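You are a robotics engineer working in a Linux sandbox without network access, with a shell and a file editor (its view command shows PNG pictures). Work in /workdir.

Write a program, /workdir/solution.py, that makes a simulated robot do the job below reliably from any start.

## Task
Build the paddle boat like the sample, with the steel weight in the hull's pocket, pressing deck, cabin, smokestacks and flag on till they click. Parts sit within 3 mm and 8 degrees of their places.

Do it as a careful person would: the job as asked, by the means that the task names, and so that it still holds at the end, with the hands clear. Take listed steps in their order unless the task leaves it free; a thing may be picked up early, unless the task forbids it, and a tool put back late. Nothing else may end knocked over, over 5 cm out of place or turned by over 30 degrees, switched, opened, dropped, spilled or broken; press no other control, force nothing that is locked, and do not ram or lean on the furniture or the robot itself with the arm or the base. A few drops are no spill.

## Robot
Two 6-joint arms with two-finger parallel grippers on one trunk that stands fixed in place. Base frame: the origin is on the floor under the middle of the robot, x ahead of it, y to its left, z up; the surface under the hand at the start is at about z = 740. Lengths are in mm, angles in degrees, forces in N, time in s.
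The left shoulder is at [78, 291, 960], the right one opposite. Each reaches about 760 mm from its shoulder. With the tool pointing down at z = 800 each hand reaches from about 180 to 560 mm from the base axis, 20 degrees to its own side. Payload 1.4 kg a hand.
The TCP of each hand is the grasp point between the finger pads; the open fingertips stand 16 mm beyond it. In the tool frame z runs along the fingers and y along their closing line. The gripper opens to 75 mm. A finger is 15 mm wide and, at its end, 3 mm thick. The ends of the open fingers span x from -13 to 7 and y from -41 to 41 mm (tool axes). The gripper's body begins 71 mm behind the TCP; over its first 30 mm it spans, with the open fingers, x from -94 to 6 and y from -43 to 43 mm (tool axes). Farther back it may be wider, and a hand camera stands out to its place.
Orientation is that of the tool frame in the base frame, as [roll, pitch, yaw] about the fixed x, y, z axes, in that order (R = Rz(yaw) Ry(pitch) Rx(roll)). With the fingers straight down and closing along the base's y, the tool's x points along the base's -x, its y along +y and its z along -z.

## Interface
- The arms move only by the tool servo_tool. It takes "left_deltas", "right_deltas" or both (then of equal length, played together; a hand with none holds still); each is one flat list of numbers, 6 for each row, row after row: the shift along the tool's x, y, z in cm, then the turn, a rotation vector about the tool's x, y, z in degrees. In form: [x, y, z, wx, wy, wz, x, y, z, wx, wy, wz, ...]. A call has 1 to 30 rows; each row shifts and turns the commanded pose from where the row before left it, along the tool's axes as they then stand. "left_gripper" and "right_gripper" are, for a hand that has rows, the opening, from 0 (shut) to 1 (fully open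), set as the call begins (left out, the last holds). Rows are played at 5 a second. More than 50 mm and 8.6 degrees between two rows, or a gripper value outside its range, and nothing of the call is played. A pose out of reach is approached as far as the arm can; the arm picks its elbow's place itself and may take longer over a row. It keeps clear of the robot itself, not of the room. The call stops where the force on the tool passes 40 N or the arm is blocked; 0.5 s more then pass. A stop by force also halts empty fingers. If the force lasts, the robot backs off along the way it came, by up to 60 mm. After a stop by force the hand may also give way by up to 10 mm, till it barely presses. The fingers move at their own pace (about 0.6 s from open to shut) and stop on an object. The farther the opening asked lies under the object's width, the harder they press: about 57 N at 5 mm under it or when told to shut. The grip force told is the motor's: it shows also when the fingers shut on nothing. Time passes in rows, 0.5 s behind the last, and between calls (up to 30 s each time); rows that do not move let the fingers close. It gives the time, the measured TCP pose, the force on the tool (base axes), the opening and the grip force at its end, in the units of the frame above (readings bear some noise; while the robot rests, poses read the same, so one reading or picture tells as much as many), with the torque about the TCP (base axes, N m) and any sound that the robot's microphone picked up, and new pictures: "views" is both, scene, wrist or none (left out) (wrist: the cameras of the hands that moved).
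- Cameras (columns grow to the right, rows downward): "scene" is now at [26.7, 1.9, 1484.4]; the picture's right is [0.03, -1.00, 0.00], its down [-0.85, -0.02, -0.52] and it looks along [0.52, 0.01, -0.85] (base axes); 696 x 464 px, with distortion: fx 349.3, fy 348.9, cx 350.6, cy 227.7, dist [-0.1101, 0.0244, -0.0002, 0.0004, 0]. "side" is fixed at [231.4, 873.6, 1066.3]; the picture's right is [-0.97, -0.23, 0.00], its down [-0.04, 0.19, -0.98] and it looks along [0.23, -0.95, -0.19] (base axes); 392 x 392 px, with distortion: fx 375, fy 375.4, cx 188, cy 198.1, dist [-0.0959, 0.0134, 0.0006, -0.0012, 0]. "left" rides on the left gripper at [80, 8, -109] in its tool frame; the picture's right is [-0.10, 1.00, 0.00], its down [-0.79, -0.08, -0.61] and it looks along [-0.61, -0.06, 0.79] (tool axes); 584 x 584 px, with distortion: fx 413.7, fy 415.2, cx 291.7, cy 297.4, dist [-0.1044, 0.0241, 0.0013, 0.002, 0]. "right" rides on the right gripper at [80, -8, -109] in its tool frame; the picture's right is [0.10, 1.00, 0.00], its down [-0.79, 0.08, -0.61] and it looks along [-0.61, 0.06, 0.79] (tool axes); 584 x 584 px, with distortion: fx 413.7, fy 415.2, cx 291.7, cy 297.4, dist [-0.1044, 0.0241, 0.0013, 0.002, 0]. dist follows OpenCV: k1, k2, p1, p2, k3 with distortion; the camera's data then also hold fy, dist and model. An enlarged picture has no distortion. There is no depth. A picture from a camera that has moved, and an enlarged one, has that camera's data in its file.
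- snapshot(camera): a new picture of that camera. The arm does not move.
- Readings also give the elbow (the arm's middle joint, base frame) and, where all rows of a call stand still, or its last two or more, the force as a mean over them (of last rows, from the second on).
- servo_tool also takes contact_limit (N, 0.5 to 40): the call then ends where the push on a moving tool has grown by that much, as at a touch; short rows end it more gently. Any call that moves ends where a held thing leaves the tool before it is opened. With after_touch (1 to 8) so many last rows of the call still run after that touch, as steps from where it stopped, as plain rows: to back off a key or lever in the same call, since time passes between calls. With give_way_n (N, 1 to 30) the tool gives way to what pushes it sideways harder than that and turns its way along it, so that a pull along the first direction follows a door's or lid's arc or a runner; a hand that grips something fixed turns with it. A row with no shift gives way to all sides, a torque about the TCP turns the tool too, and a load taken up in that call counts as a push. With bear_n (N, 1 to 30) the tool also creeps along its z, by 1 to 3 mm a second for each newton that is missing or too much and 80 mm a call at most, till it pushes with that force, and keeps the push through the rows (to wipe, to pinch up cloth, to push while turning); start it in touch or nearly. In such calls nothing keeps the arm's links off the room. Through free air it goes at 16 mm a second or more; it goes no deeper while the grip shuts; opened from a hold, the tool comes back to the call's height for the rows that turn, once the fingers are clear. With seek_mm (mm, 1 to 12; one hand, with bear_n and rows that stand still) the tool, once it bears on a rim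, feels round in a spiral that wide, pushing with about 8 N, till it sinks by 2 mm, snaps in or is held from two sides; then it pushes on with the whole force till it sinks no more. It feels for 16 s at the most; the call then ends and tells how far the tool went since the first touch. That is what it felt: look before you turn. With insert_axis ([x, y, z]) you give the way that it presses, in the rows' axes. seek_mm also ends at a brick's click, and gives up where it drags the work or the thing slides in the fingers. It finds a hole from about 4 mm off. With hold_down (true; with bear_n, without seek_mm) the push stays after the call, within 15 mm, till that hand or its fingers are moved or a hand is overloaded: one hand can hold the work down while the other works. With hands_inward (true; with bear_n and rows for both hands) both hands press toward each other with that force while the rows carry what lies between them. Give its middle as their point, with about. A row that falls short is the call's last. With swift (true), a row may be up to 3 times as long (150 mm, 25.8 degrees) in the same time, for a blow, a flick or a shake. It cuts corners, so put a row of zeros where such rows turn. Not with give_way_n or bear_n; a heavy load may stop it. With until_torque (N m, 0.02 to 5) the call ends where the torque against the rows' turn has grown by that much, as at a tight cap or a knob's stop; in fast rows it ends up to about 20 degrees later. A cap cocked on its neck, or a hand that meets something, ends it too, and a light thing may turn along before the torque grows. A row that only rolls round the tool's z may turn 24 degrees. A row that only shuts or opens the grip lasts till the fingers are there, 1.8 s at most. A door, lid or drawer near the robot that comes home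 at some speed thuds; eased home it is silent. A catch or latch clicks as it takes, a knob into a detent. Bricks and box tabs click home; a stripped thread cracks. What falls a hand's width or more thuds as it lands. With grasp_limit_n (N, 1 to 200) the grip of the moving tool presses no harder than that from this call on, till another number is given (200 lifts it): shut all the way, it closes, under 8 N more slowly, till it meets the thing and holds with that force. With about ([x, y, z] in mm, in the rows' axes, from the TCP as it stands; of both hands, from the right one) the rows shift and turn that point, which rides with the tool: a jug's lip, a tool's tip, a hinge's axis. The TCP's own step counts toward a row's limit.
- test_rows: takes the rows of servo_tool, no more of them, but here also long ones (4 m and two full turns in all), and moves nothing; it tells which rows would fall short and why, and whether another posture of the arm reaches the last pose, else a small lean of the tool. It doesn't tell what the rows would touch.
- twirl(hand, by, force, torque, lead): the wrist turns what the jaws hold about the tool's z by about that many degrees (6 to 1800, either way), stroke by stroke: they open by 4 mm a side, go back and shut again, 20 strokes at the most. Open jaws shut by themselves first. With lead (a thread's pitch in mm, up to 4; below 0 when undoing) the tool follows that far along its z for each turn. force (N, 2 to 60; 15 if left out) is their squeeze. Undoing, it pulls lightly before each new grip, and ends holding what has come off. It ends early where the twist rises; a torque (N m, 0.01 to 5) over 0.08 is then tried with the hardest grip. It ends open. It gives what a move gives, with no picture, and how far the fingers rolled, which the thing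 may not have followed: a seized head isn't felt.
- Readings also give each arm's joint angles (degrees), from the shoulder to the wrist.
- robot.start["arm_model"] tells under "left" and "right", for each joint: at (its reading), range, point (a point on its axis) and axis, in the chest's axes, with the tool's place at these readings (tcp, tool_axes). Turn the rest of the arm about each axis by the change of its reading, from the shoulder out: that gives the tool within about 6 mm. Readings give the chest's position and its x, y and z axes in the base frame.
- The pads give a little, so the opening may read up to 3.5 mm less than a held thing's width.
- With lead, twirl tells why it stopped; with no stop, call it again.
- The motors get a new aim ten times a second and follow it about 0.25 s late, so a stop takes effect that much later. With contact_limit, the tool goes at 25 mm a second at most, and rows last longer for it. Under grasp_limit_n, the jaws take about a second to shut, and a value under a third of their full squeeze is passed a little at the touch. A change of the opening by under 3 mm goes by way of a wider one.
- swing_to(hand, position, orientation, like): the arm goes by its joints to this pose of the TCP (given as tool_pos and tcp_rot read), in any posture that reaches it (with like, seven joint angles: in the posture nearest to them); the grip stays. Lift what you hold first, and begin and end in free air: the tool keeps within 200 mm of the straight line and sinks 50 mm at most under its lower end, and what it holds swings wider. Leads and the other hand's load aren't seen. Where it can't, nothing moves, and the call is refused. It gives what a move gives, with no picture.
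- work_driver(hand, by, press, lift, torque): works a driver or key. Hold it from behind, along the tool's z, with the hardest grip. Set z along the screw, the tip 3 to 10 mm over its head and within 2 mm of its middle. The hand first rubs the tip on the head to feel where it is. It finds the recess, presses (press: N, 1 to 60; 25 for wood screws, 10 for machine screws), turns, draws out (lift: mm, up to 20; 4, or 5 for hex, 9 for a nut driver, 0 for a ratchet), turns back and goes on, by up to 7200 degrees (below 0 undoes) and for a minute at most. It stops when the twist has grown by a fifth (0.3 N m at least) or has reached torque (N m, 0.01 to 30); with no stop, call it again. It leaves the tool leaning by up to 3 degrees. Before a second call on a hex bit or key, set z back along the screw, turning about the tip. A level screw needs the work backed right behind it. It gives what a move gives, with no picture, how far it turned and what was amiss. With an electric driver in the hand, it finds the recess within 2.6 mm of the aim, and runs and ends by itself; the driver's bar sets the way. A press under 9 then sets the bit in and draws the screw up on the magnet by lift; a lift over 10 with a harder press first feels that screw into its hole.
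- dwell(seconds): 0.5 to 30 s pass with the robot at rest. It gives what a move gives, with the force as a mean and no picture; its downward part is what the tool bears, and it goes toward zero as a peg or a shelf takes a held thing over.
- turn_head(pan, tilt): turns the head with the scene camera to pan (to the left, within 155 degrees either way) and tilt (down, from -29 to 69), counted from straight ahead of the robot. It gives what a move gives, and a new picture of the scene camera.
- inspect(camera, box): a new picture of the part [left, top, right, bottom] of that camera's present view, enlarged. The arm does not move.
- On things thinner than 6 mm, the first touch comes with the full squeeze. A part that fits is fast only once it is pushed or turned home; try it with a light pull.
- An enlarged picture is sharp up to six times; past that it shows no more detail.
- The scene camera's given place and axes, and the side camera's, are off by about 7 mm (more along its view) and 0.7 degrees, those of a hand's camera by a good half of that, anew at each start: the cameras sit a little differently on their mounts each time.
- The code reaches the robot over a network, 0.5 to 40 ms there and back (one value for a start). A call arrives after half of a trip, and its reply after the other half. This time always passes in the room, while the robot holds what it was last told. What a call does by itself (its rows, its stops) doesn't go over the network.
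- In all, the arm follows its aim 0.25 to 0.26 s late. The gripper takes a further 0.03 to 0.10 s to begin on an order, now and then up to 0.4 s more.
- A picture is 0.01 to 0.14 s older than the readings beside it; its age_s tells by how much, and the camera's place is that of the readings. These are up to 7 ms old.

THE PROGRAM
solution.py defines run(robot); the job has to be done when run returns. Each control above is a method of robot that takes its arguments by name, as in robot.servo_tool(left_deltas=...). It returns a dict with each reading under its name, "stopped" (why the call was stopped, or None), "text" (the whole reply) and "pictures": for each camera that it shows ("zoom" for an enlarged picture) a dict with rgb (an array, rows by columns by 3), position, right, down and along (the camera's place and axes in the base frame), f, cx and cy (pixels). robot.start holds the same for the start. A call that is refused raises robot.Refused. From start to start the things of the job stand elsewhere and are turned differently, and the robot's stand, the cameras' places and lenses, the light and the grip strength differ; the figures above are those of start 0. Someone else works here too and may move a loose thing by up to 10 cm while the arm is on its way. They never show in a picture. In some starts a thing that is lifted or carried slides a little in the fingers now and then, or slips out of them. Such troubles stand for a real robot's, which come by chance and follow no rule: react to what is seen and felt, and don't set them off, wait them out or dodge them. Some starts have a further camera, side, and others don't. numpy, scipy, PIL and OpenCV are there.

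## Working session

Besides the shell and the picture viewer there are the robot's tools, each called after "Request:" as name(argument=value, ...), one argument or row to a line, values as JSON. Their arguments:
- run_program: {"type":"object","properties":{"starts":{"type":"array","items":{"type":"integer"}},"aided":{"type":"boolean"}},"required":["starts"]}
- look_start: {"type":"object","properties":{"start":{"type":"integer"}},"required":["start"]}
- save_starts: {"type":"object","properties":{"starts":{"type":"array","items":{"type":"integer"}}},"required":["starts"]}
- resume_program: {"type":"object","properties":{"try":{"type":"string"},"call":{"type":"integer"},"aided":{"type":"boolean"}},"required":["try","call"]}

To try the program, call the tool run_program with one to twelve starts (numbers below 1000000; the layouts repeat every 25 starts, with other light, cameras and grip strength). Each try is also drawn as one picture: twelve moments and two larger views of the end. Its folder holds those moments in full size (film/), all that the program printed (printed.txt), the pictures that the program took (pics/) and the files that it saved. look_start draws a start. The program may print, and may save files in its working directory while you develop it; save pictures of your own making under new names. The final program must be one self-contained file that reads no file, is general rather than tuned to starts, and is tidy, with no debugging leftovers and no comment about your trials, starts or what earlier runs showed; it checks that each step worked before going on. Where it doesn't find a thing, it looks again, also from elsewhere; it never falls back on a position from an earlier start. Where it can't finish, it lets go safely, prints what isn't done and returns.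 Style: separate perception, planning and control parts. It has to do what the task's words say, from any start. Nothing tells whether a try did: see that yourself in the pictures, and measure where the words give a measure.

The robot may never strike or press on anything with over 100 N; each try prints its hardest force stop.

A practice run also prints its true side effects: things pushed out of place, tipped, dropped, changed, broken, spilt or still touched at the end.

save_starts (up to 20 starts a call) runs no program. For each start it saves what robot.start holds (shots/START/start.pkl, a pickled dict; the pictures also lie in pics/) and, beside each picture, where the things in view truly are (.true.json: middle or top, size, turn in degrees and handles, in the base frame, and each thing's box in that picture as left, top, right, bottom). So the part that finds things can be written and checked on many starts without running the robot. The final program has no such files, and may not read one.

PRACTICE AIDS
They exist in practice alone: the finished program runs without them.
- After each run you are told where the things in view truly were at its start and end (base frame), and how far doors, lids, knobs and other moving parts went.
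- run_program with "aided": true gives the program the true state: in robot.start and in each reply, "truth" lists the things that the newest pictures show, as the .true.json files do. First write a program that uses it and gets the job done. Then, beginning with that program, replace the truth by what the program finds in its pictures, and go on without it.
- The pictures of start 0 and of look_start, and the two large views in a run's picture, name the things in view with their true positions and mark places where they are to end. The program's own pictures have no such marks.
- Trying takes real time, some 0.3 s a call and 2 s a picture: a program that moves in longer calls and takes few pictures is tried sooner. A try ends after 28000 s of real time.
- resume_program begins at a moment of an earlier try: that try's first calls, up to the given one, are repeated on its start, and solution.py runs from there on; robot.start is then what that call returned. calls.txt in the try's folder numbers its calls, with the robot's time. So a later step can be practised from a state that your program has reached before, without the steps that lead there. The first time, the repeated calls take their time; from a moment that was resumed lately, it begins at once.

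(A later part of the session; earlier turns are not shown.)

```bash
cd /workdir; cat dev/shapes.py dev/models.py
```

```text
from functools import cached_property, lru_cache
import numpy as np
from scipy.spatial import ConvexHull
from geom import *

COLOURS = ("blue", "yellow", "red", "orange", "green", "black", "navy", "white", "steel", "wood", "grey")
BLUE, YELLOW, RED, ORANGE, GREEN, BLACK, NAVY, WHITE, STEEL, WOOD, GREY = range(len(COLOURS))


class Shape:
    """A thing as convex solids, which hide what lies behind them, and as points on its edges."""

    def __init__(self, spacing=2.0):
        self.spacing = spacing
        self.solids, self._edges = [], []

    def solid(self, corners, colour):
        corners = np.asarray(corners, float)
        hull = ConvexHull(corners)
        planes = hull.equations[np.unique(hull.equations.round(4), axis=0, return_index=True)[1]]
        corners = corners[hull.vertices]
        centre = (corners.min(0) + corners.max(0)) / 2
        self.solids.append((planes, corners, colour, centre, np.linalg.norm(corners - centre, axis=1).max()))

    def edge(self, a, b, normal_a, normal_b, colour, mark=False, count=None):
        """An edge between two faces; a mark is one that shows even where they lie flush."""
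        a, b = np.asarray(a, float), np.asarray(b, float)
        length = np.linalg.norm(b - a)
        count = count or max(1, round(length / self.spacing))
        for t in (np.arange(count) + 0.5) / count:
            self._edges.append(np.r_[a + t * (b - a), (b - a) / length, unit(normal_a), unit(normal_b),
                                     colour, mark, length / count])

    def rim(self, outline, z, colour, up=1.0, outward=1.0):
        """The edges of a level, counter-clockwise outline between a level face and upright walls."""
        for a, b in zip(outline, np.roll(outline, -1, 0)):
            self.edge([*a, z], [*b, z], [0, 0, up], outward * np.array([b[1] - a[1], a[0] - b[0], 0]), colour)

    def corners(self, outline, low, high, colour):
        for a, b, c in zip(np.roll(outline, 1, 0), outline, np.roll(outline, -1, 0)):
            self.edge([*b, low], [*b, high], [b[1] - a[1], a[0] - b[0], 0], [c[1] - b[1], b[0] - c[0], 0], colour)

    def slab(self, outline, low, high, colour):
        self.solid([[*p, z] for p in outline for z in (low, high)], colour)

    def prism(self, outline, low, high, colour, rooted=False):
        """An upright convex prism; a rooted one grows out of a face below it."""
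        self.slab(outline, low, high, colour)
        self.rim(outline, high, colour)
        self.rim(outline, low, colour, up=1.0 if rooted else -1.0)
        self.corners(outline, low, high, colour)

    def lathe(self, profile, colour, place=np.eye(4), rooted=False, hollow=False, sides=24):
        """A round body from its convex (radius, height) profile, bottom to top, or round the section of a ring."""
        profile = np.asarray(profile, float)
        R = place[:3, :3]
        angles = np.arange(sides + 1) * 2 * np.pi / sides
        swell = 2 / (1 + np.cos(np.pi / sides))

        def at(p, a, k=1.0):
            return apply(place, [k * p[0] * np.cos(a), k * p[0] * np.sin(a), p[1]])

        def facing(n, a):
            return R @ [n[0] * np.cos(a), n[0] * np.sin(a), n[1]]

        steps = np.diff(np.vstack([profile, profile[:1]]) if hollow else profile, axis=0)
        normals = list(unit(np.c_[steps[:, 1], -steps[:, 0]]))
        around = normals[-1:] + normals if hollow else [(0, 1.0 if rooted else -1.0)] + normals + [(0, 1.0)]
        half = np.pi / sides
        for i, p in enumerate(profile):
            for a in angles[:-1]:
                k = 1 / np.cos(half)
                self.edge(at(p, a - half, k), at(p, a + half, k), facing(around[i], a), facing(around[i + 1], a), colour, count=1)
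                if i < len(steps) and abs(normals[i][0]) > 0.1:
                    self.edge(at(p, a, swell), at(p + steps[i], a, swell), facing(normals[i], a - half),
                              facing(normals[i], a + half), colour)
        if hollow:
            for i in range(0, sides, 2):
                self.solid([at(p, a) for p in profile for a in angles[i:i + 3]], colour)
        else:
            self.solid([at(p, a) for p in profile for a in angles[:-1]], colour)

    def polyhedron(self, corners, colour):
        """A convex body with all its sharp edges."""
        corners = np.asarray(corners, float)
        self.solid(corners, colour)
        hull = ConvexHull(corners)
        for i, others in enumerate(hull.neighbors):
            for j in others[others > i]:
                na, nb = hull.equations[i, :3], hull.equations[j, :3]
                if na @ nb < 0.9999:
                    a, b = corners[np.intersect1d(hull.simplices[i], hull.simplices[j])]
                    self.edge(a, b, na, nb, colour)

    def disc(self, place, radius, colour):
        """A round spot of colour on a face."""
        ring = [apply(place, [radius * np.cos(a), radius * np.sin(a), 0]) for a in np.arange(13) * np.pi / 6]
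        for a, b in zip(ring, ring[1:]):
            self.edge(a, b, place[:3, 2], place[:3, 2], colour, mark=True, count=1)
        self.solid([p + h * place[:3, 2] for p in ring[:-1] for h in (-0.2, 0.05)], colour)

    def add(self, other, place):
        for _, corners, colour, _, _ in other.solids:
            self.solid(apply(place, corners), colour)
        edges = np.array(other._edges).reshape(-1, 15)
        edges[:, :12] = (edges[:, :12].reshape(-1, 3) @ place[:3, :3].T).reshape(-1, 12)
        edges[:, :3] += place[:3, 3]
        self._edges += list(edges)

    def done(self):
        E = np.array(self._edges).reshape(-1, 15)
        self.points, self.tangents, self.normal_a, self.normal_b = E[:, :3], E[:, 3:6], E[:, 6:9], E[:, 9:12]
        self.colours, self.lengths = E[:, 12].astype(int), E[:, 14]
        self.sharp = (E[:, 13] > 0) | ((self.normal_a * self.normal_b).sum(1) < 0.8)
        self.vertices = np.vstack([s[1] for s in self.solids])
        self.low, self.high = self.vertices.min(0), self.vertices.max(0)
        self.centre = (self.low + self.high) / 2
        self.radius = np.linalg.norm(self.vertices - self.centre, axis=1).max()
        self.centres, self.radii = np.array([s[3] for s in self.solids]), np.array([s[4] for s in self.solids])
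        return self

    def cast(self, origin, rays):
        """How far each unit ray goes till it meets the shape, and the colour that it meets."""
        depth, colour = np.full(len(rays), np.inf), np.full(len(rays), -1)
        towards = self.centres - origin
        near = (towards ** 2).sum(1) - (rays @ towards.T) ** 2 < self.radii ** 2
        for k in np.flatnonzero(near.any(0)):
            planes, index = self.solids[k][0], np.flatnonzero(near[:, k])
            slope = rays[index] @ planes[:, :3].T
            t = -(planes[:, :3] @ origin + planes[:, 3]) / np.where(np.abs(slope) < 1e-9, 1e-9, slope)
            enter, leave = np.where(slope < 0, t, -np.inf).max(1), np.where(slope < 0, np.inf, t).min(1)
            hit = (enter < leave) & (enter > 0) & (enter < depth[index])
            depth[index[hit]], colour[index[hit]] = enter[hit], self.solids[k][2]
        return depth, colour

    @cached_property
    def skin(self):
        """Points all over the surface, about 2 mm apart."""
        points = []
        for solid in self.solids:
            for triangle in solid[1][ConvexHull(solid[1]).simplices]:
                sides = np.linalg.norm(np.roll(triangle, 1, 0) - np.roll(triangle, 2, 0), axis=1)
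                tip, a, b = np.roll(triangle, -sides.argmin(), 0)
                u, v = np.meshgrid(*[np.linspace(0, 1, int(n / 1.8) + 2) for n in (sides.max(), sides.min())])
                points.append((tip + u[..., None] * (a - tip + v[..., None] * (b - a))).reshape(-1, 3))
        return thinned(np.vstack([self.vertices] + points), 2.0)


def thinned(points, spacing):
    cells = np.floor(points / spacing).astype(np.int64) @ [1, 4096, 4096 ** 2]
    return points[np.unique(cells, return_index=True)[1]]


def merged(pieces):
    """One shape out of (shape, place) pairs."""
    whole = Shape()
    for shape, place in pieces:
        whole.add(shape, place)
    return whole.done()


def rectangle(x0, x1, y0, y1):
    return np.array([[x0, y0], [x1, y0], [x1, y1], [x0, y1]], float)


def inset(outline, by):
    """A counter-clockwise outline moved inward."""
    steps = np.roll(outline, -1, 0) - outline
    after = unit(np.c_[-steps[:, 1], steps[:, 0]])
    before = np.roll(after, 1, 0)
    return outline + by * (before + after) / (1 + (before * after).sum(1))[:, None]


def peg(radius, low, high, bevel):
    return [(radius, low), (radius, high - bevel[1]), (radius - bevel[0], high)]
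from dataclasses import dataclass
from shapes import *

# All places are in the hull's frame: origin on the board under its middle, x to the bow, y away from the robot.
BOARD_HEIGHT = 752.0
BOARD, TABLE = (-371.0, 383.0, -135.0, 119.5), (-393.0, 490.0, -178.0, 170.0)
TABLE_TOP = -12.0
STAND = (-400.0, 157.0, -385.0, 385.0, 865.0, 915.0)    # the robot's own plate, in the base frame
SAMPLE = shift(249.0, 70.0)
HALF_OUTLINE = np.array([(-77, 21), (-69, 29), (23, 29), (51, 21), (71, 8), (77, 2)], float)
OUTLINE = np.vstack([HALF_OUTLINE * [1, -1], HALF_OUTLINE[::-1]])
AXLE_X = -19.0


def hull_shape():
    shape, inner = Shape(3.0), inset(OUTLINE, 3.0)
    foot, floor, notch, flare, top = 0.6, 3.4, 16.6, 25.0, 27.6
    shape.slab(OUTLINE, foot, floor, BLUE)
    shape.rim(OUTLINE, foot, BLUE, up=-1.0)
    shape.corners(OUTLINE, foot, top, BLUE)
    shape.rim(inner, floor, BLUE, outward=-1.0)
    for a, b, c, d in zip(OUTLINE, np.roll(OUTLINE, -1, 0), np.roll(inner, -1, 0), inner):
        normal = np.array([b[1] - a[1], a[0] - b[0], 0])
        if a[1] != b[1]:
            shape.slab([a, b, c, d], foot, top, BLUE)
            shape.edge([*a, top], [*b, top], [0, 0, 1], normal, BLUE)
            shape.edge([*d, top], [*c, top], [0, 0, 1], -normal, BLUE)
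            continue
        shape.slab(rectangle(AXLE_X - 4, AXLE_X + 4, a[1], d[1]), foot, notch, BLUE)
        for ends in ((a, d), (b, c)):
            side = np.sign(ends[0][0] - AXLE_X)
            cut = [(AXLE_X + 7.3 * side, top), (AXLE_X + 4 * side, flare), (AXLE_X + 4 * side, notch), (AXLE_X, notch)]
            shape.solid([[x, end[1], z] for end in ends
                         for x, z in cut[:2] + [(cut[1][0], foot), (end[0], foot), (end[0], top)]], BLUE)
            for end, facing in zip(ends, (normal, -normal)):
                for (x0, z0), (x1, z1) in zip([(end[0], top)] + cut, cut):
                    shape.edge([x0, end[1], z0], [x1, end[1], z1], [side * (z1 - z0), 0, side * (x0 - x1)], facing, BLUE)
    bracket = np.array([(23.4, -12.4), (23.4, 12.4), (12.3, 12.4), (12.3, 9.7), (20.7, 9.7), (20.7, -9.7),
                        (12.3, -9.7), (12.3, -12.4)])
    for side in (-1, 1):
        shape.rim(bracket * side + [AXLE_X, 0], 7.3, BLUE)
        for wall in (rectangle(20.7, 23.4, -12.4, 12.4), rectangle(12.3, 20.7, 9.7, 12.4), rectangle(12.3, 20.7, -12.4, -9.7)):
            shape.slab(wall * side + [AXLE_X, 0], foot, 7.3, BLUE)
        shape.slab(rectangle(77.5, 84, -14, 14) * side, 0, 8, WOOD)
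        for x in (-56, 14):
            shape.slab(rectangle(x - 9, x + 9, 29.5 * side, 36.5 * side), 0, 8, WOOD)
    return shape.done()


def weight_shape():
    shape = Shape()
    shape.prism(rectangle(-20, 20, -9, 9), -5.5, 5.5, STEEL)
    return shape.done()


def axle_shape():
    shape = Shape(2.5)
    shape.lathe([(3, -32), (3, 32)], STEEL, turn(0, -90), sides=16)
    for end in (turn(0, -90), turn(0, 90)):
        shape.lathe([(18, 32), (18, 34)], RED, end, sides=32)
        shape.lathe([(18, 44), (18, 46)], RED, end, sides=32)
        shape.solid(apply(end, [[16 * np.cos(a), 16 * np.sin(a), z] for a in np.arange(8) * np.pi / 4 for z in (32, 46)]), RED)
    return shape.done()


def deck_shape():
    shape = Shape(3.0)
    shape.prism(OUTLINE, -2, 0, WHITE)
    shape.slab(inset(OUTLINE, 3.5), -6, -2, WHITE)
    shape.prism(rectangle(-28.8, 14.8, -13.9, 13.9), 0, 11.7, WHITE, rooted=True)
    shape.lathe(peg(3.9, 0, 17.7, (1.1, 1.5)), WHITE, shift(-59), rooted=True, sides=16)
    shape.lathe(peg(3.0, 0, 8.8, (1.1, 1.5)), WHITE, shift(45), rooted=True, sides=16)
    return shape.done()


def ring_shape():
    shape = Shape()
    shape.lathe([(12, -5), (14, -3), (14, 3), (12, 5), (7.5, 5), (5.5, 3), (5.5, -3), (7.5, -5)], ORANGE, hollow=True, sides=32)
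    return shape.done()


def cabin_shape():
    shape = Shape(2.5)
    shape.prism(rectangle(-25.9, 25.9, -18, 18), 0.4, 21.8, YELLOW)
    shape.prism(rectangle(-28, 28, -20, 20), 21.8, 23.7, YELLOW)
    for side in (-1, 1):
        shape.lathe(peg(3.9, 23.7, 32.2, (1.15, 2.1)), YELLOW, shift(15 * side), rooted=True, sides=12)
        for x in (-14, 0, 14):
            shape.disc(shift(x, 18.4 * side, 13.1) @ turn(0, -90 * side), 4.65, NAVY)
        for y in (-7, 7):
            shape.disc(shift(26.3 * side, y, 13.1) @ turn(1, 90 * side), 4.65, NAVY)
    return shape.done()


def stack_shape():
    shape = Shape()
    shape.lathe([(8.9, 0.1), (8.9, 21.9)], RED, sides=32)
    shape.lathe([(9.47, 21.9), (9.47, 26.7), (9.1, 27.05)], BLACK, sides=32)
    return shape.done()


def flag_shape():
    shape = Shape()
    shape.lathe([(8.05, 0.1), (8.05, 14.9)], WHITE)
    shape.lathe(peg(2.0, 14.9, 47, (0.8, 1.0)), WHITE, rooted=True, sides=16)
    shape.polyhedron([[x, y, z] for y in (-1, 1) for x, z in ((1.5, 29.1), (1.5, 45.1), (21.3, 38.1))], GREEN)
    return shape.done()


def fittings_shape():
    """The low things that are fixed to the board, and the next kit's board."""
    shape = Shape()
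    shape.slab(rectangle(TABLE[0] - 60, TABLE[0], *BOARD[2:]), TABLE_TOP, 0, WOOD)
    for x in (-296, -272):
        shape.slab(rectangle(x - 2.5, x + 2.5, -97, -3), 0, 3, WOOD)
    shape.slab(rectangle(272, 279, -63, -56), 0, 7, WOOD)
    shape.slab(rectangle(233, 305, -1, 17), 0, 0.2, WHITE)
    return shape.done()


# A finger's sections along the tool's z: z, front x, back x, and inner and outer y beyond half the opening.
FINGER = np.array([(-60, 8.3, -92.8, 2.8, 23.6), (-50, 7.9, -66.1, 2.1, 21.4), (-35, 7.5, -46.9, 1.2, 15.5),
                   (-20, 7.3, -35.2, 0.76, 9.2), (-8, 6.8, -25.4, 0.3, 5.75), (2, 6.9, -17.3, -0.1, 4.2),
                   (10, 7.0, -10.6, 0.0, 2.7), (15.8, 5.7, -5.1, 0.0, 2.5)])


def finger_shape(side):
    shape = Shape()
    rings = [np.array([[front, side * inner, z], [front, side * outer, z], [back, side * outer, z], [back, side * inner, z]])
             for z, front, back, inner, outer in FINGER]
    for a, b in zip(rings, rings[1:]):
        shape.solid(np.vstack([a, b]), GREY)
        faces = [np.array([a[k - 1], a[k], b[k], b[k - 1]]) for k in range(4)]
        normals = [np.cross(f[2] - f[0], f[3] - f[1]) for f in faces]
        normals = [n * np.sign(n @ (f.mean(0) - np.vstack([a, b]).mean(0))) for n, f in zip(normals, faces)]
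        for k in range(4):
            shape.edge(a[k], b[k], normals[k], normals[(k + 1) % 4], GREY, count=6)
            if b is rings[-1]:
                shape.edge(b[k - 1], b[k], normals[k], [0, 0, 1], GREY, count=3)
    return shape.done()


def carriage_shape():
    shape = Shape()
    shape.slab(rectangle(-95, 11, -70, 70), -105, -57, GREY)
    return shape.done()


def turns(axis, step):
    return [turn(axis, a) for a in range(0, 360, step)]


UPRIGHT = np.eye(4)


@dataclass
class Hold:
    """A place on a part for the two pads."""
    headings: tuple     # of the closing line, from the part's y
    width: float
    band: tuple         # the heights between which the pads touch
    tips: float         # the height that the fingertips reach down to
    x: float = 0.0
    cost: float = 0.0
    firm: bool = True   # false where the hold only serves to move the part to a better place


@dataclass(eq=False)
class Kind:
    """What the parts of one kind share."""
    name: str
    shape: Shape
    twins: np.ndarray               # the turns that leave it the same
    rests: tuple = (UPRIGHT,)       # the ways in which it can lie
    folds: int = 1                  # how often its outline repeats in a full turn when upright; 0 if it is round
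    spot: tuple = ()                # the colour that it is found by, and the middle of that colour
    areas: tuple = ()               # the least and the most of that colour that shows, in square millimetres
    faces: tuple = ()               # for pale parts: rest, outline and middle of the face that is then on top
    tries: int = 3                  # how many guesses at a sighting are worth refining
    holds: tuple = ()
    lead: float = 0.0               # the depth of its fit
    play: float = 0.8               # how far off it may come to its fit
    clicks: bool = False
    axis: int = None                # the axis that it is round about, if any

    def headings(self, rest):
        folds = self.folds if rest is UPRIGHT else 1
        return range(0, 360 // folds, 15) if folds else [0]

    def lean(self, M):
        """The angle between a pose and the nearest way to lie flat."""
        ups = np.array([rest[2, :3] for rest in self.rests]) @ self.twins[:, :3, :3]
        return np.degrees(np.arccos(min(1.0, (ups @ M[2, :3]).max())))


def both(first, second):
    return np.array([a @ b for a in first for b in second])


ALL_ROUND = tuple(range(0, 360, 15))
HULL, FITTINGS, CARRIAGE = hull_shape(), fittings_shape(), carriage_shape()
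FINGERS = {side: finger_shape(side) for side in (-1, 1)}
WEIGHT = Kind("steel weight", weight_shape(), both(turns(2, 180), turns(0, 180)), (UPRIGHT, turn(0, 90)), 2, tries=4,
              faces=((UPRIGHT, rectangle(-20, 20, -9, 9), (0, 0, 5.5)), (turn(0, 90), rectangle(-20, 20, -5.5, 5.5), (0, 9, 0))),
              holds=(Hold((0,), 18, (-5.5, 5.5), -2.5), Hold((90,), 40, (-5.5, 5.5), 0.7, cost=0.5),
                     Hold((90,), 40, (-5.5, 5.5), -3.0, cost=0.3)), lead=4.0, play=0.5)
AXLE = Kind("paddle wheel axle", axle_shape(), both(turns(2, 180), turns(1, 10)), spot=(RED, (0, 39, 0)),
            areas=(250, 1500), tries=2, holds=(Hold((90,), 6, (-1, 1), -3.8),), lead=11.0, play=1.4, axis=1)
DECK = Kind("deck", deck_shape(), UPRIGHT[None], faces=((UPRIGHT, OUTLINE, (0, 0, 0)),),
            holds=(Hold((0, 180), 28, (0, 11), 2.6, -7), Hold((90, 270), 44, (0, 11), 2.6, -7),
                   Hold(ALL_ROUND, 8, (0, 16), 3.0, -59, 2.5, False)), lead=4.0, clicks=True)
RING = Kind("life ring", ring_shape(), both(turns(0, 180), turns(2, 15)), folds=0, spot=(ORANGE, (0, 0, 0)),
            areas=(150, 1100), holds=(Hold((0,), 28, (-3, 3), -2.4),), lead=18.0, play=1.4, axis=2)
CABIN = Kind("cabin", cabin_shape(), np.array(turns(2, 180)), (UPRIGHT, turn(0, 85), turn(1, 85)), 2,
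             spot=(YELLOW, (0, 0, 14)), areas=(500, 4000),
             holds=(Hold((0,), 40, (21, 24), 11.0), Hold((90,), 56, (21, 24), 13.0, cost=0.3),
                    Hold(ALL_ROUND, 8, (24, 30), 26.0, 15, 2.5, False)), lead=12.0, clicks=True)
STACK = Kind("smokestack", stack_shape(), np.array(turns(2, 15)), (UPRIGHT, turn(1, 88.7)), 0, spot=(RED, (0, 0, 10)),
             areas=(25, 600), holds=(Hold((0,), 19, (0, 27), 9.0), Hold((0,), 19, (0, 27), 16.0, cost=0.4)), lead=8.5, clicks=True, axis=2)
FLAG = Kind("flag", flag_shape(), UPRIGHT[None], (UPRIGHT,) + tuple(turn(1, 90) @ turn(2, a) for a in (-70, 70, 180)),
            spot=(GREEN, (8, 0, 37.5)), areas=(8, 260), tries=8, holds=(Hold(ALL_ROUND, 16, (0, 15), 3.0),), lead=9.0, clicks=True)
DECK_TOP, ROOF_TOP = 30.0, 54.0
BUILD_ORDER = [(WEIGHT, shift(AXLE_X, 0, 8.5)), (AXLE, shift(AXLE_X, 0, 20)), (DECK, shift(z=DECK_TOP)),
               (RING, shift(-59, 0, DECK_TOP + 5)), (CABIN, shift(-7, 0, DECK_TOP)), (STACK, shift(-22, 0, ROOF_TOP)),
               (STACK, shift(8, 0, ROOF_TOP)), (FLAG, shift(45, 0, DECK_TOP))]
SAMPLE_BOAT = merged([(HULL, SAMPLE)] + [(kind.shape, SAMPLE @ seat) for kind, seat in BUILD_ORDER[1:]])
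EMPTY_HULL = Kind("hull", HULL, UPRIGHT[None], spot=(BLUE, (-5, 0, 14)), areas=(3000, 13000))
```

```bash
cd /workdir; cat dev/fit.py dev/scene.py
```

```text
import numpy as np
import cv2
from geom import *
from shapes import *


class Pose:
    """A frame to be estimated, with its prior: a standard deviation for each of its own six axes, or a covariance."""

    def __init__(self, M, spread=None):
        self.M, self.prior = M.copy(), M.copy()
        spread = np.asarray(spread, float) if spread is not None else None
        self.information = None if spread is None else np.diag(spread ** -2.0) if spread.ndim == 1 else np.linalg.inv(spread)
        self.covariance = None


def compose(chain):
    M = np.eye(4)
    for link in chain:
        M = M @ (link.M if isinstance(link, Pose) else link)
    return M


def reported_pose(data):
    u, _, vt = np.linalg.svd(np.array([data["right"], data["down"], data["along"]]).T)
    return frame(u @ vt, data["position"])


class Picture:
    """An image with its pinhole model and the chain of frames that places its camera."""

    def __init__(self, data, chain=None, white=(1.0, 1.0, 1.0)):
        self.f, self.centre = float(data["f"]), np.array([data["cx"], data["cy"]], float) - PIXEL_ORIGIN
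        rgb = np.ascontiguousarray(data["rgb"])
        if "dist" in data:
            seen = np.array([[self.f, 0, self.centre[0]], [0, data["fy"], self.centre[1]], [0, 0, 1]])
            ideal = np.array([[self.f, 0, self.centre[0]], [0, self.f, self.centre[1]], [0, 0, 1]])
            rgb = cv2.undistort(rgb, seen, np.asarray(data["dist"], float), None, ideal)
        self.rgb = rgb
        self.size = np.array(rgb.shape[1::-1])
        self.image = cv2.GaussianBlur(rgb.astype(np.float32) / np.float32(white), (0, 0), 0.7)
        self.reported = reported_pose(data)
        self.chain = chain if chain is not None else [self.reported]

    @property
    def camera(self):
        return compose(self.chain)

    def pixels(self, local):
        return local[..., :2] / np.maximum(local[..., 2:], 1.0) * self.f + self.centre

    def project(self, points):
        return self.pixels(apply(inverse(self.camera), points))

    def rays(self, pixels):
        flat = (np.asarray(pixels, float) - self.centre) / self.f
        return unit(np.concatenate([flat, np.ones_like(flat[..., :1])], -1))

    def inside(self, pixels, margin=0.0):
        return ((pixels >= margin) & (pixels <= self.size - 1 - margin)).all(-1)

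    def sample(self, pixels):
        pixels = pixels.astype(np.float32)
        return cv2.remap(self.image, pixels[..., 0], pixels[..., 1], cv2.INTER_LINEAR, borderMode=cv2.BORDER_REPLICATE)


PIXEL_ORIGIN = 0.5


def ramp(x, low, high):
    return np.clip((x - low) / (high - low), 0.0, 1.0)


def likeness(rgb, colour):
    """How well white-balanced pixels match a colour, from 0 to 1."""
    r, g, b = rgb[..., 0] + 4, rgb[..., 1] + 4, rgb[..., 2] + 4
    if colour in (BLUE, NAVY):
        return ramp((b - r) / (b + r), 0.08, 0.22)
    if colour == YELLOW:
        return ramp((g - b) / (g + b), 0.12, 0.3) * ramp(g / r, 0.68, 0.76) * ramp(r / g, 0.85, 0.95)
    if colour == RED:
        return ramp((r - g) / (r + g), 0.2, 0.36) * ramp((g - b) / (r - b + 1e-3), 0.3, 0.2)
    if colour == ORANGE:
        return ramp((r - b) / (r + b), 0.38, 0.52) * ramp((g - b) / (r - b + 1e-3), 0.15, 0.25) * ramp(g / r, 0.8, 0.72)
    if colour == GREEN:
        return ramp((g - r) / (g + r), 0.07, 0.2) * ramp(g / b, 1.0, 1.15)
    top, low = np.maximum(np.maximum(r, g), b), np.minimum(np.minimum(r, g), b)
    if colour in (BLACK, GREY):
        return ramp(top, 135.0, 85.0) * ramp(top - low, 45.0, 25.0)
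    return ramp((top - low) / (top + low), 0.3 if colour == STEEL else 0.24, 0.14)


class Body:
    """A shape at the end of a chain of frames. One that is not matched only hides others."""

    def __init__(self, shape, chain, matched=True):
        self.shape, self.chain, self.matched = shape, chain, matched

    @property
    def place(self):
        return compose(self.chain)


def cast(picture, bodies, pixels):
    """Depth, colour and index of the nearest body behind each pixel."""
    rays, camera = picture.rays(pixels), picture.camera
    depth, colour, owner = np.full(len(rays), np.inf), np.full(len(rays), -1), np.full(len(rays), -1)
    for k, body in enumerate(bodies):
        M = inverse(body.place) @ camera
        d, c = body.shape.cast(M[:3, 3], rays @ M[:3, :3].T)
        nearer = d < depth
        depth[nearer], colour[nearer], owner[nearer] = d[nearer], c[nearer], k
    return depth, colour, owner


class Edges:
    """The edge points of a body that a picture should show, and the steps of colour found across them."""

    def __init__(self, picture, body, bodies, limit=400):
        self.picture, self.body = picture, body
        shape, M = body.shape, inverse(picture.camera) @ body.place
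        eye = inverse(M)[:3, 3]
        view = unit(eye - shape.points)
        facing_a, facing_b = (shape.normal_a * view).sum(1), (shape.normal_b * view).sum(1)
        outline = facing_a * facing_b < 0
        local = apply(M, shape.points)
        pixels = picture.pixels(local)
        along = picture.pixels(local + 0.5 * shape.tangents @ M[:3, :3].T) - pixels
        span = 2 * np.linalg.norm(along, axis=1)
        keep = outline | (shape.sharp & (np.minimum(facing_a, facing_b) > 0.08))
        keep &= (local[:, 2] > 10) & (span * local[:, 2] / picture.f > 0.25)
        wanted = keep.sum()
        keep &= picture.inside(pixels, 4)
        index = np.flatnonzero(keep)
        thinning = max(1.0, len(index) / (1.6 * limit))
        index = index[(np.arange(int(len(index) / thinning)) * thinning).astype(int)]
        normals = unit(np.c_[along[index, 1], -along[index, 0]])
        sides = np.concatenate([pixels[index] + k * 1.5 * normals for k in (-1, 1)])
        depth, colour, owner = (a.reshape(2, -1) for a in cast(picture, bodies, sides))
        distance = np.linalg.norm(local[index], axis=1)
        slack = 1.0 + 4.0 * distance / picture.f
        own = owner == bodies.index(body)
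        covered = ((depth < distance - slack) & ~own).any(0)
        self.exposed = (1.0 - covered.mean()) * keep.sum() / max(wanted, 1) if len(index) else 0.0
        hidden = (depth < distance - slack).all(0) | covered | ~own.any(0)
        lifted = shape.points[index] + 0.4 * unit(shape.normal_a[index] + shape.normal_b[index])
        hidden |= shape.cast(eye, unit(lifted - eye))[0] < np.linalg.norm(lifted - eye, axis=1) - 0.3
        shown = ~hidden
        self.index, self.normals, self.sides = index[shown], normals[shown], colour[:, shown]
        self.outline = outline[self.index] | (self.sides[0] != self.sides[1])
        up = np.maximum(shape.normal_a[self.index] @ body.place[2, :3], shape.normal_b[self.index] @ body.place[2, :3])
        mirror = shape.colours[self.index] == STEEL
        self.outline[mirror] = up[mirror] > 0.7
        self.trust = np.where(self.outline, 1.0, np.where(mirror, 0.25, 0.5))
        self.points, self.origins = shape.points[self.index], pixels[self.index]
        self.lengths = (span * shape.lengths)[self.index] * thinning

    def search(self, reach):
        """Rates every pixel within reach across each edge point as the place of that edge."""
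        stride = max(1.0, reach / 14.0)
        half = int(np.ceil(reach / stride)) + 3
        steps = np.arange(-half, half + 1) * stride
        line = self.origins[:, None] + steps[None, :, None] * self.normals[:, None]
        aside = np.clip(self.lengths / 3, 1.0, 3.0)[:, None, None] * (self.normals[:, ::-1] * [1, -1])[:, None]
        rgb = sum(self.picture.sample(line + k * aside) for k in (-1, 0, 1)) / 3
        change = rgb[:, 2:] - rgb[:, :-2]
        bright = change.mean(2)
        step = np.sqrt(bright ** 2 + 0.5 * ((change - bright[..., None]) ** 2).mean(2))
        belief = np.ones_like(step)
        for side, sign in ((0, 1.0), (1, -1.0)):
            differs = self.sides[side] != self.sides[1 - side]
            for colour in np.unique(self.sides[side]):
                rows = self.sides[side] == colour
                if colour in (-1, WOOD):
                    continue
                like = np.pad(likeness(rgb[rows], colour), ((0, 0), (2, 2)), mode="edge")
                near, far = (like[:, :-6], like[:, 6:]) if side == 0 else (like[:, 6:], like[:, :-6])
                fits = 0.5 + 0.5 * near if colour == STEEL else 0.1 + 0.9 * near
                if colour < WHITE or colour == GREY:
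                    fits = fits * np.where(differs[rows, None], 1.0 - 0.85 * far, 1.0)
                elif colour == WHITE:
                    fits = fits * np.where((self.sides[1 - side][rows, None] < 0) & (sign * bright[rows] > 0), 0.5, 1.0)
                belief[rows] *= fits
        left, middle, right = step[:, :-2], step[:, 1:-1], step[:, 2:]
        peak = (middle >= left) & (middle > right) & self.picture.inside(line[:, 2:-2], 1)
        fine = np.clip(0.5 * (left - right) / np.minimum(left - 2 * middle + right, -1e-6), -0.5, 0.5)
        self.offsets = steps[2:-2] + fine * stride
        strength = middle ** 2 / (middle ** 2 + 8.0 ** 2) * (0.4 + 0.6 * middle / (step.max(1, keepdims=True) + 1e-6))
        self.ratings = np.where(peak, strength * belief[:, 1:-1], 0.0)

    def residuals(self, sigma):
        """For each point: how far the best step lies across it, and its weight."""
        now = self.picture.project(apply(self.body.place, self.points))
        miss = self.offsets - ((now - self.origins) * self.normals).sum(1)[:, None]
        weight = self.ratings / (1 + (miss / sigma) ** 2) ** 2
        best = np.arange(len(miss)), weight.argmax(1)
        return miss[best], weight[best] * self.trust

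    def jacobians(self):
        """How each point moves across its edge with each free frame of the two chains."""
        camera = self.picture.camera
        world = apply(self.body.place, self.points)
        local = apply(inverse(camera), world)
        pull = np.c_[self.normals, -(self.normals * local[:, :2]).sum(1) / local[:, 2]] * (self.picture.f / local[:, 2:])
        pull = pull @ camera[:3, :3].T
        for chain, sign in ((self.body.chain, 1.0), (self.picture.chain, -1.0)):
            for k, link in enumerate(chain):
                if isinstance(link, Pose) and link.information is not None:
                    M = compose(chain[:k + 1])
                    yield link, sign * np.c_[pull @ M[:3, :3], np.radians(np.cross(world - M[:3, 3], pull)) @ M[:3, :3]]

    def support(self, sigma=1.5):
        """The share of the outline, by length, that the picture bears out."""
        if not self.outline.any():
            return 0.0
        return float(np.average(ramp(self.residuals(sigma)[1], 0.05, 0.4)[self.outline], weights=self.lengths[self.outline]))


EDGE_NOISE = 1.5


def align(pictures, bodies, reaches=(12.0, 4.0), limit=400):
    """Moves the free frames till the bodies' edges lie on those in the pictures; returns the matches."""
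    free = []
    for chain in [p.chain for p in pictures] + [b.chain for b in bodies]:
        free += [link for link in chain if isinstance(link, Pose) and link.information is not None and link not in free]
    matches, normal = [], None
    for reach in reaches:
        matches = [Edges(picture, body, bodies, limit) for picture in pictures for body in bodies if body.matched]
        matches = [m for m in matches if len(m.index) > 3]
        for match in matches:
            match.search(reach)
        for sigma in np.geomspace(reach * 0.8, max(1.0, reach * 0.2), 7):
            normal, pull = np.zeros((6 * len(free),) * 2), np.zeros(6 * len(free))
            for k, link in enumerate(free):
                own = slice(6 * k, 6 * k + 6)
                normal[own, own] = link.information
                pull[own] = link.information @ untwist(inverse(link.M) @ link.prior)
            for match in matches:
                miss, weight = match.residuals(sigma)
                weight = weight * np.minimum(match.lengths / 6.0, 1.0) / max(EDGE_NOISE, 0.6 * sigma) ** 2
                J = np.zeros((len(miss), len(pull)))
                for link, block in match.jacobians():
                    J[:, 6 * free.index(link):6 * free.index(link) + 6] += block
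                normal += J.T @ (J * weight[:, None])
                pull += J.T @ (weight * miss)
            for link, step in zip(free, np.linalg.solve(normal, pull).reshape(-1, 6)):
                link.M = link.M @ twist(step)
    covariance = np.linalg.inv(normal)
    for k, link in enumerate(free):
        link.covariance = covariance[6 * k:6 * k + 6, 6 * k:6 * k + 6]
    return matches
from fit import *
from models import *
from kin import *


def within(box, points, margin=0.0):
    x, y = points[..., 0], points[..., 1]
    return (x > box[0] - margin) & (x < box[1] + margin) & (y > box[2] - margin) & (y < box[3] + margin)


def ground(points, margin=0.0):
    """Height of the board or the table under each point."""
    return np.where(within(BOARD, points, margin), 0.0, TABLE_TOP)


class Part:
    def __init__(self, kind, pose, score=1.0):
        self.kind, self.pose, self.score = kind, pose, score

    @property
    def middle(self):
        return apply(self.pose, self.kind.shape.centre)

    def body(self):
        return Body(self.kind.shape, [self.pose], matched=False)


class Scene:
    """What is known of the bench: the robot's base in the hull's frame, the loose parts and the boat so far."""

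    def __init__(self, base):
        self.base, self.loose, self.built = base, [], []
        self.boat = HULL

    def set_built(self, parts):
        self.built = list(parts)
        self.boat = merged([(HULL, UPRIGHT)] + [(part.kind.shape, part.pose) for part in self.built])

    def lacking(self, kind):
        """How many parts of a kind are not accounted for."""
        return sum(k is kind for k, _ in BUILD_ORDER) - sum(part.kind is kind for part in self.loose + self.built)

    def bodies(self, without=None, matched=False):
        """All that can show in a picture; the two boats can serve to place the camera."""
        return ([Body(self.boat, [UPRIGHT], matched), Body(SAMPLE_BOAT, [UPRIGHT], matched), Body(FITTINGS, [UPRIGHT], False)]
                + [part.body() for part in self.loose if part is not without])

    def robot_body(self, joints):
        """The robot's stand and arms, as far as they hide the bench from the head."""
        shape = Shape()
        shape.slab(rectangle(*STAND[:4]), *STAND[4:], GREY)
        cube = np.array([(x, y, z) for x in (-1, 1) for y in (-1, 1) for z in (-1, 1)])
        for hand, q in joints.items():
            balls = [middle + 0.65 * radius * cube for middle, radius in zip(*arm_balls(hand, q))]
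            for a, b in zip(balls, balls[1:]):
                shape.solid(np.vstack([a, b]), GREY)
        return Body(shape.done(), [self.base], matched=False)


def resting(shape, M, level=None):
    """The poses in which a shape with this turn and middle can lie: flat, or leaning over the board's edge."""
    middle = apply(M, shape.centre)
    if level is not None:
        return [shift(z=level - apply(M, shape.vertices)[:, 2].min()) @ M]
    skin = apply(M, shape.skin[::1 + len(shape.skin) // 1500]) - middle
    low = skin[skin[:, 2] < skin[:, 2].min() + 2.5]
    on_board = within(BOARD, low + middle)
    poses = []
    if on_board.any() and within(BOARD, middle, 6.0):
        poses += resting(shape, M, 0.0)
    if not within(BOARD, low + middle, -6.0).any():
        poses += resting(shape, M, TABLE_TOP)
    if on_board.all() or not on_board.any():
        return poses or resting(shape, M, TABLE_TOP)
    x, y, _ = middle + low[~on_board].mean(0)
    outward = np.array([(-1, 0, 0), (1, 0, 0), (0, -1, 0), (0, 1, 0)])[
        np.argmax([BOARD[0] - x, x - BOARD[1], BOARD[2] - y, y - BOARD[3]])]
    if (low[on_board] @ outward).max() < 12:
        axis = np.cross([0, 0, 1], outward)
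        for angle in np.arange(4, 46, 2):
            R = rotvec(np.radians(angle) * axis)
            points = skin @ R.T + middle
            floor = ground(points)
            rise = floor - points[:, 2]
            if floor[rise.argmax()] < 0:
                poses.append(frame(R, middle + [0, 0, rise.max()]) @ shift(*-middle) @ M)
                break
    return poses or resting(shape, M, TABLE_TOP)
```

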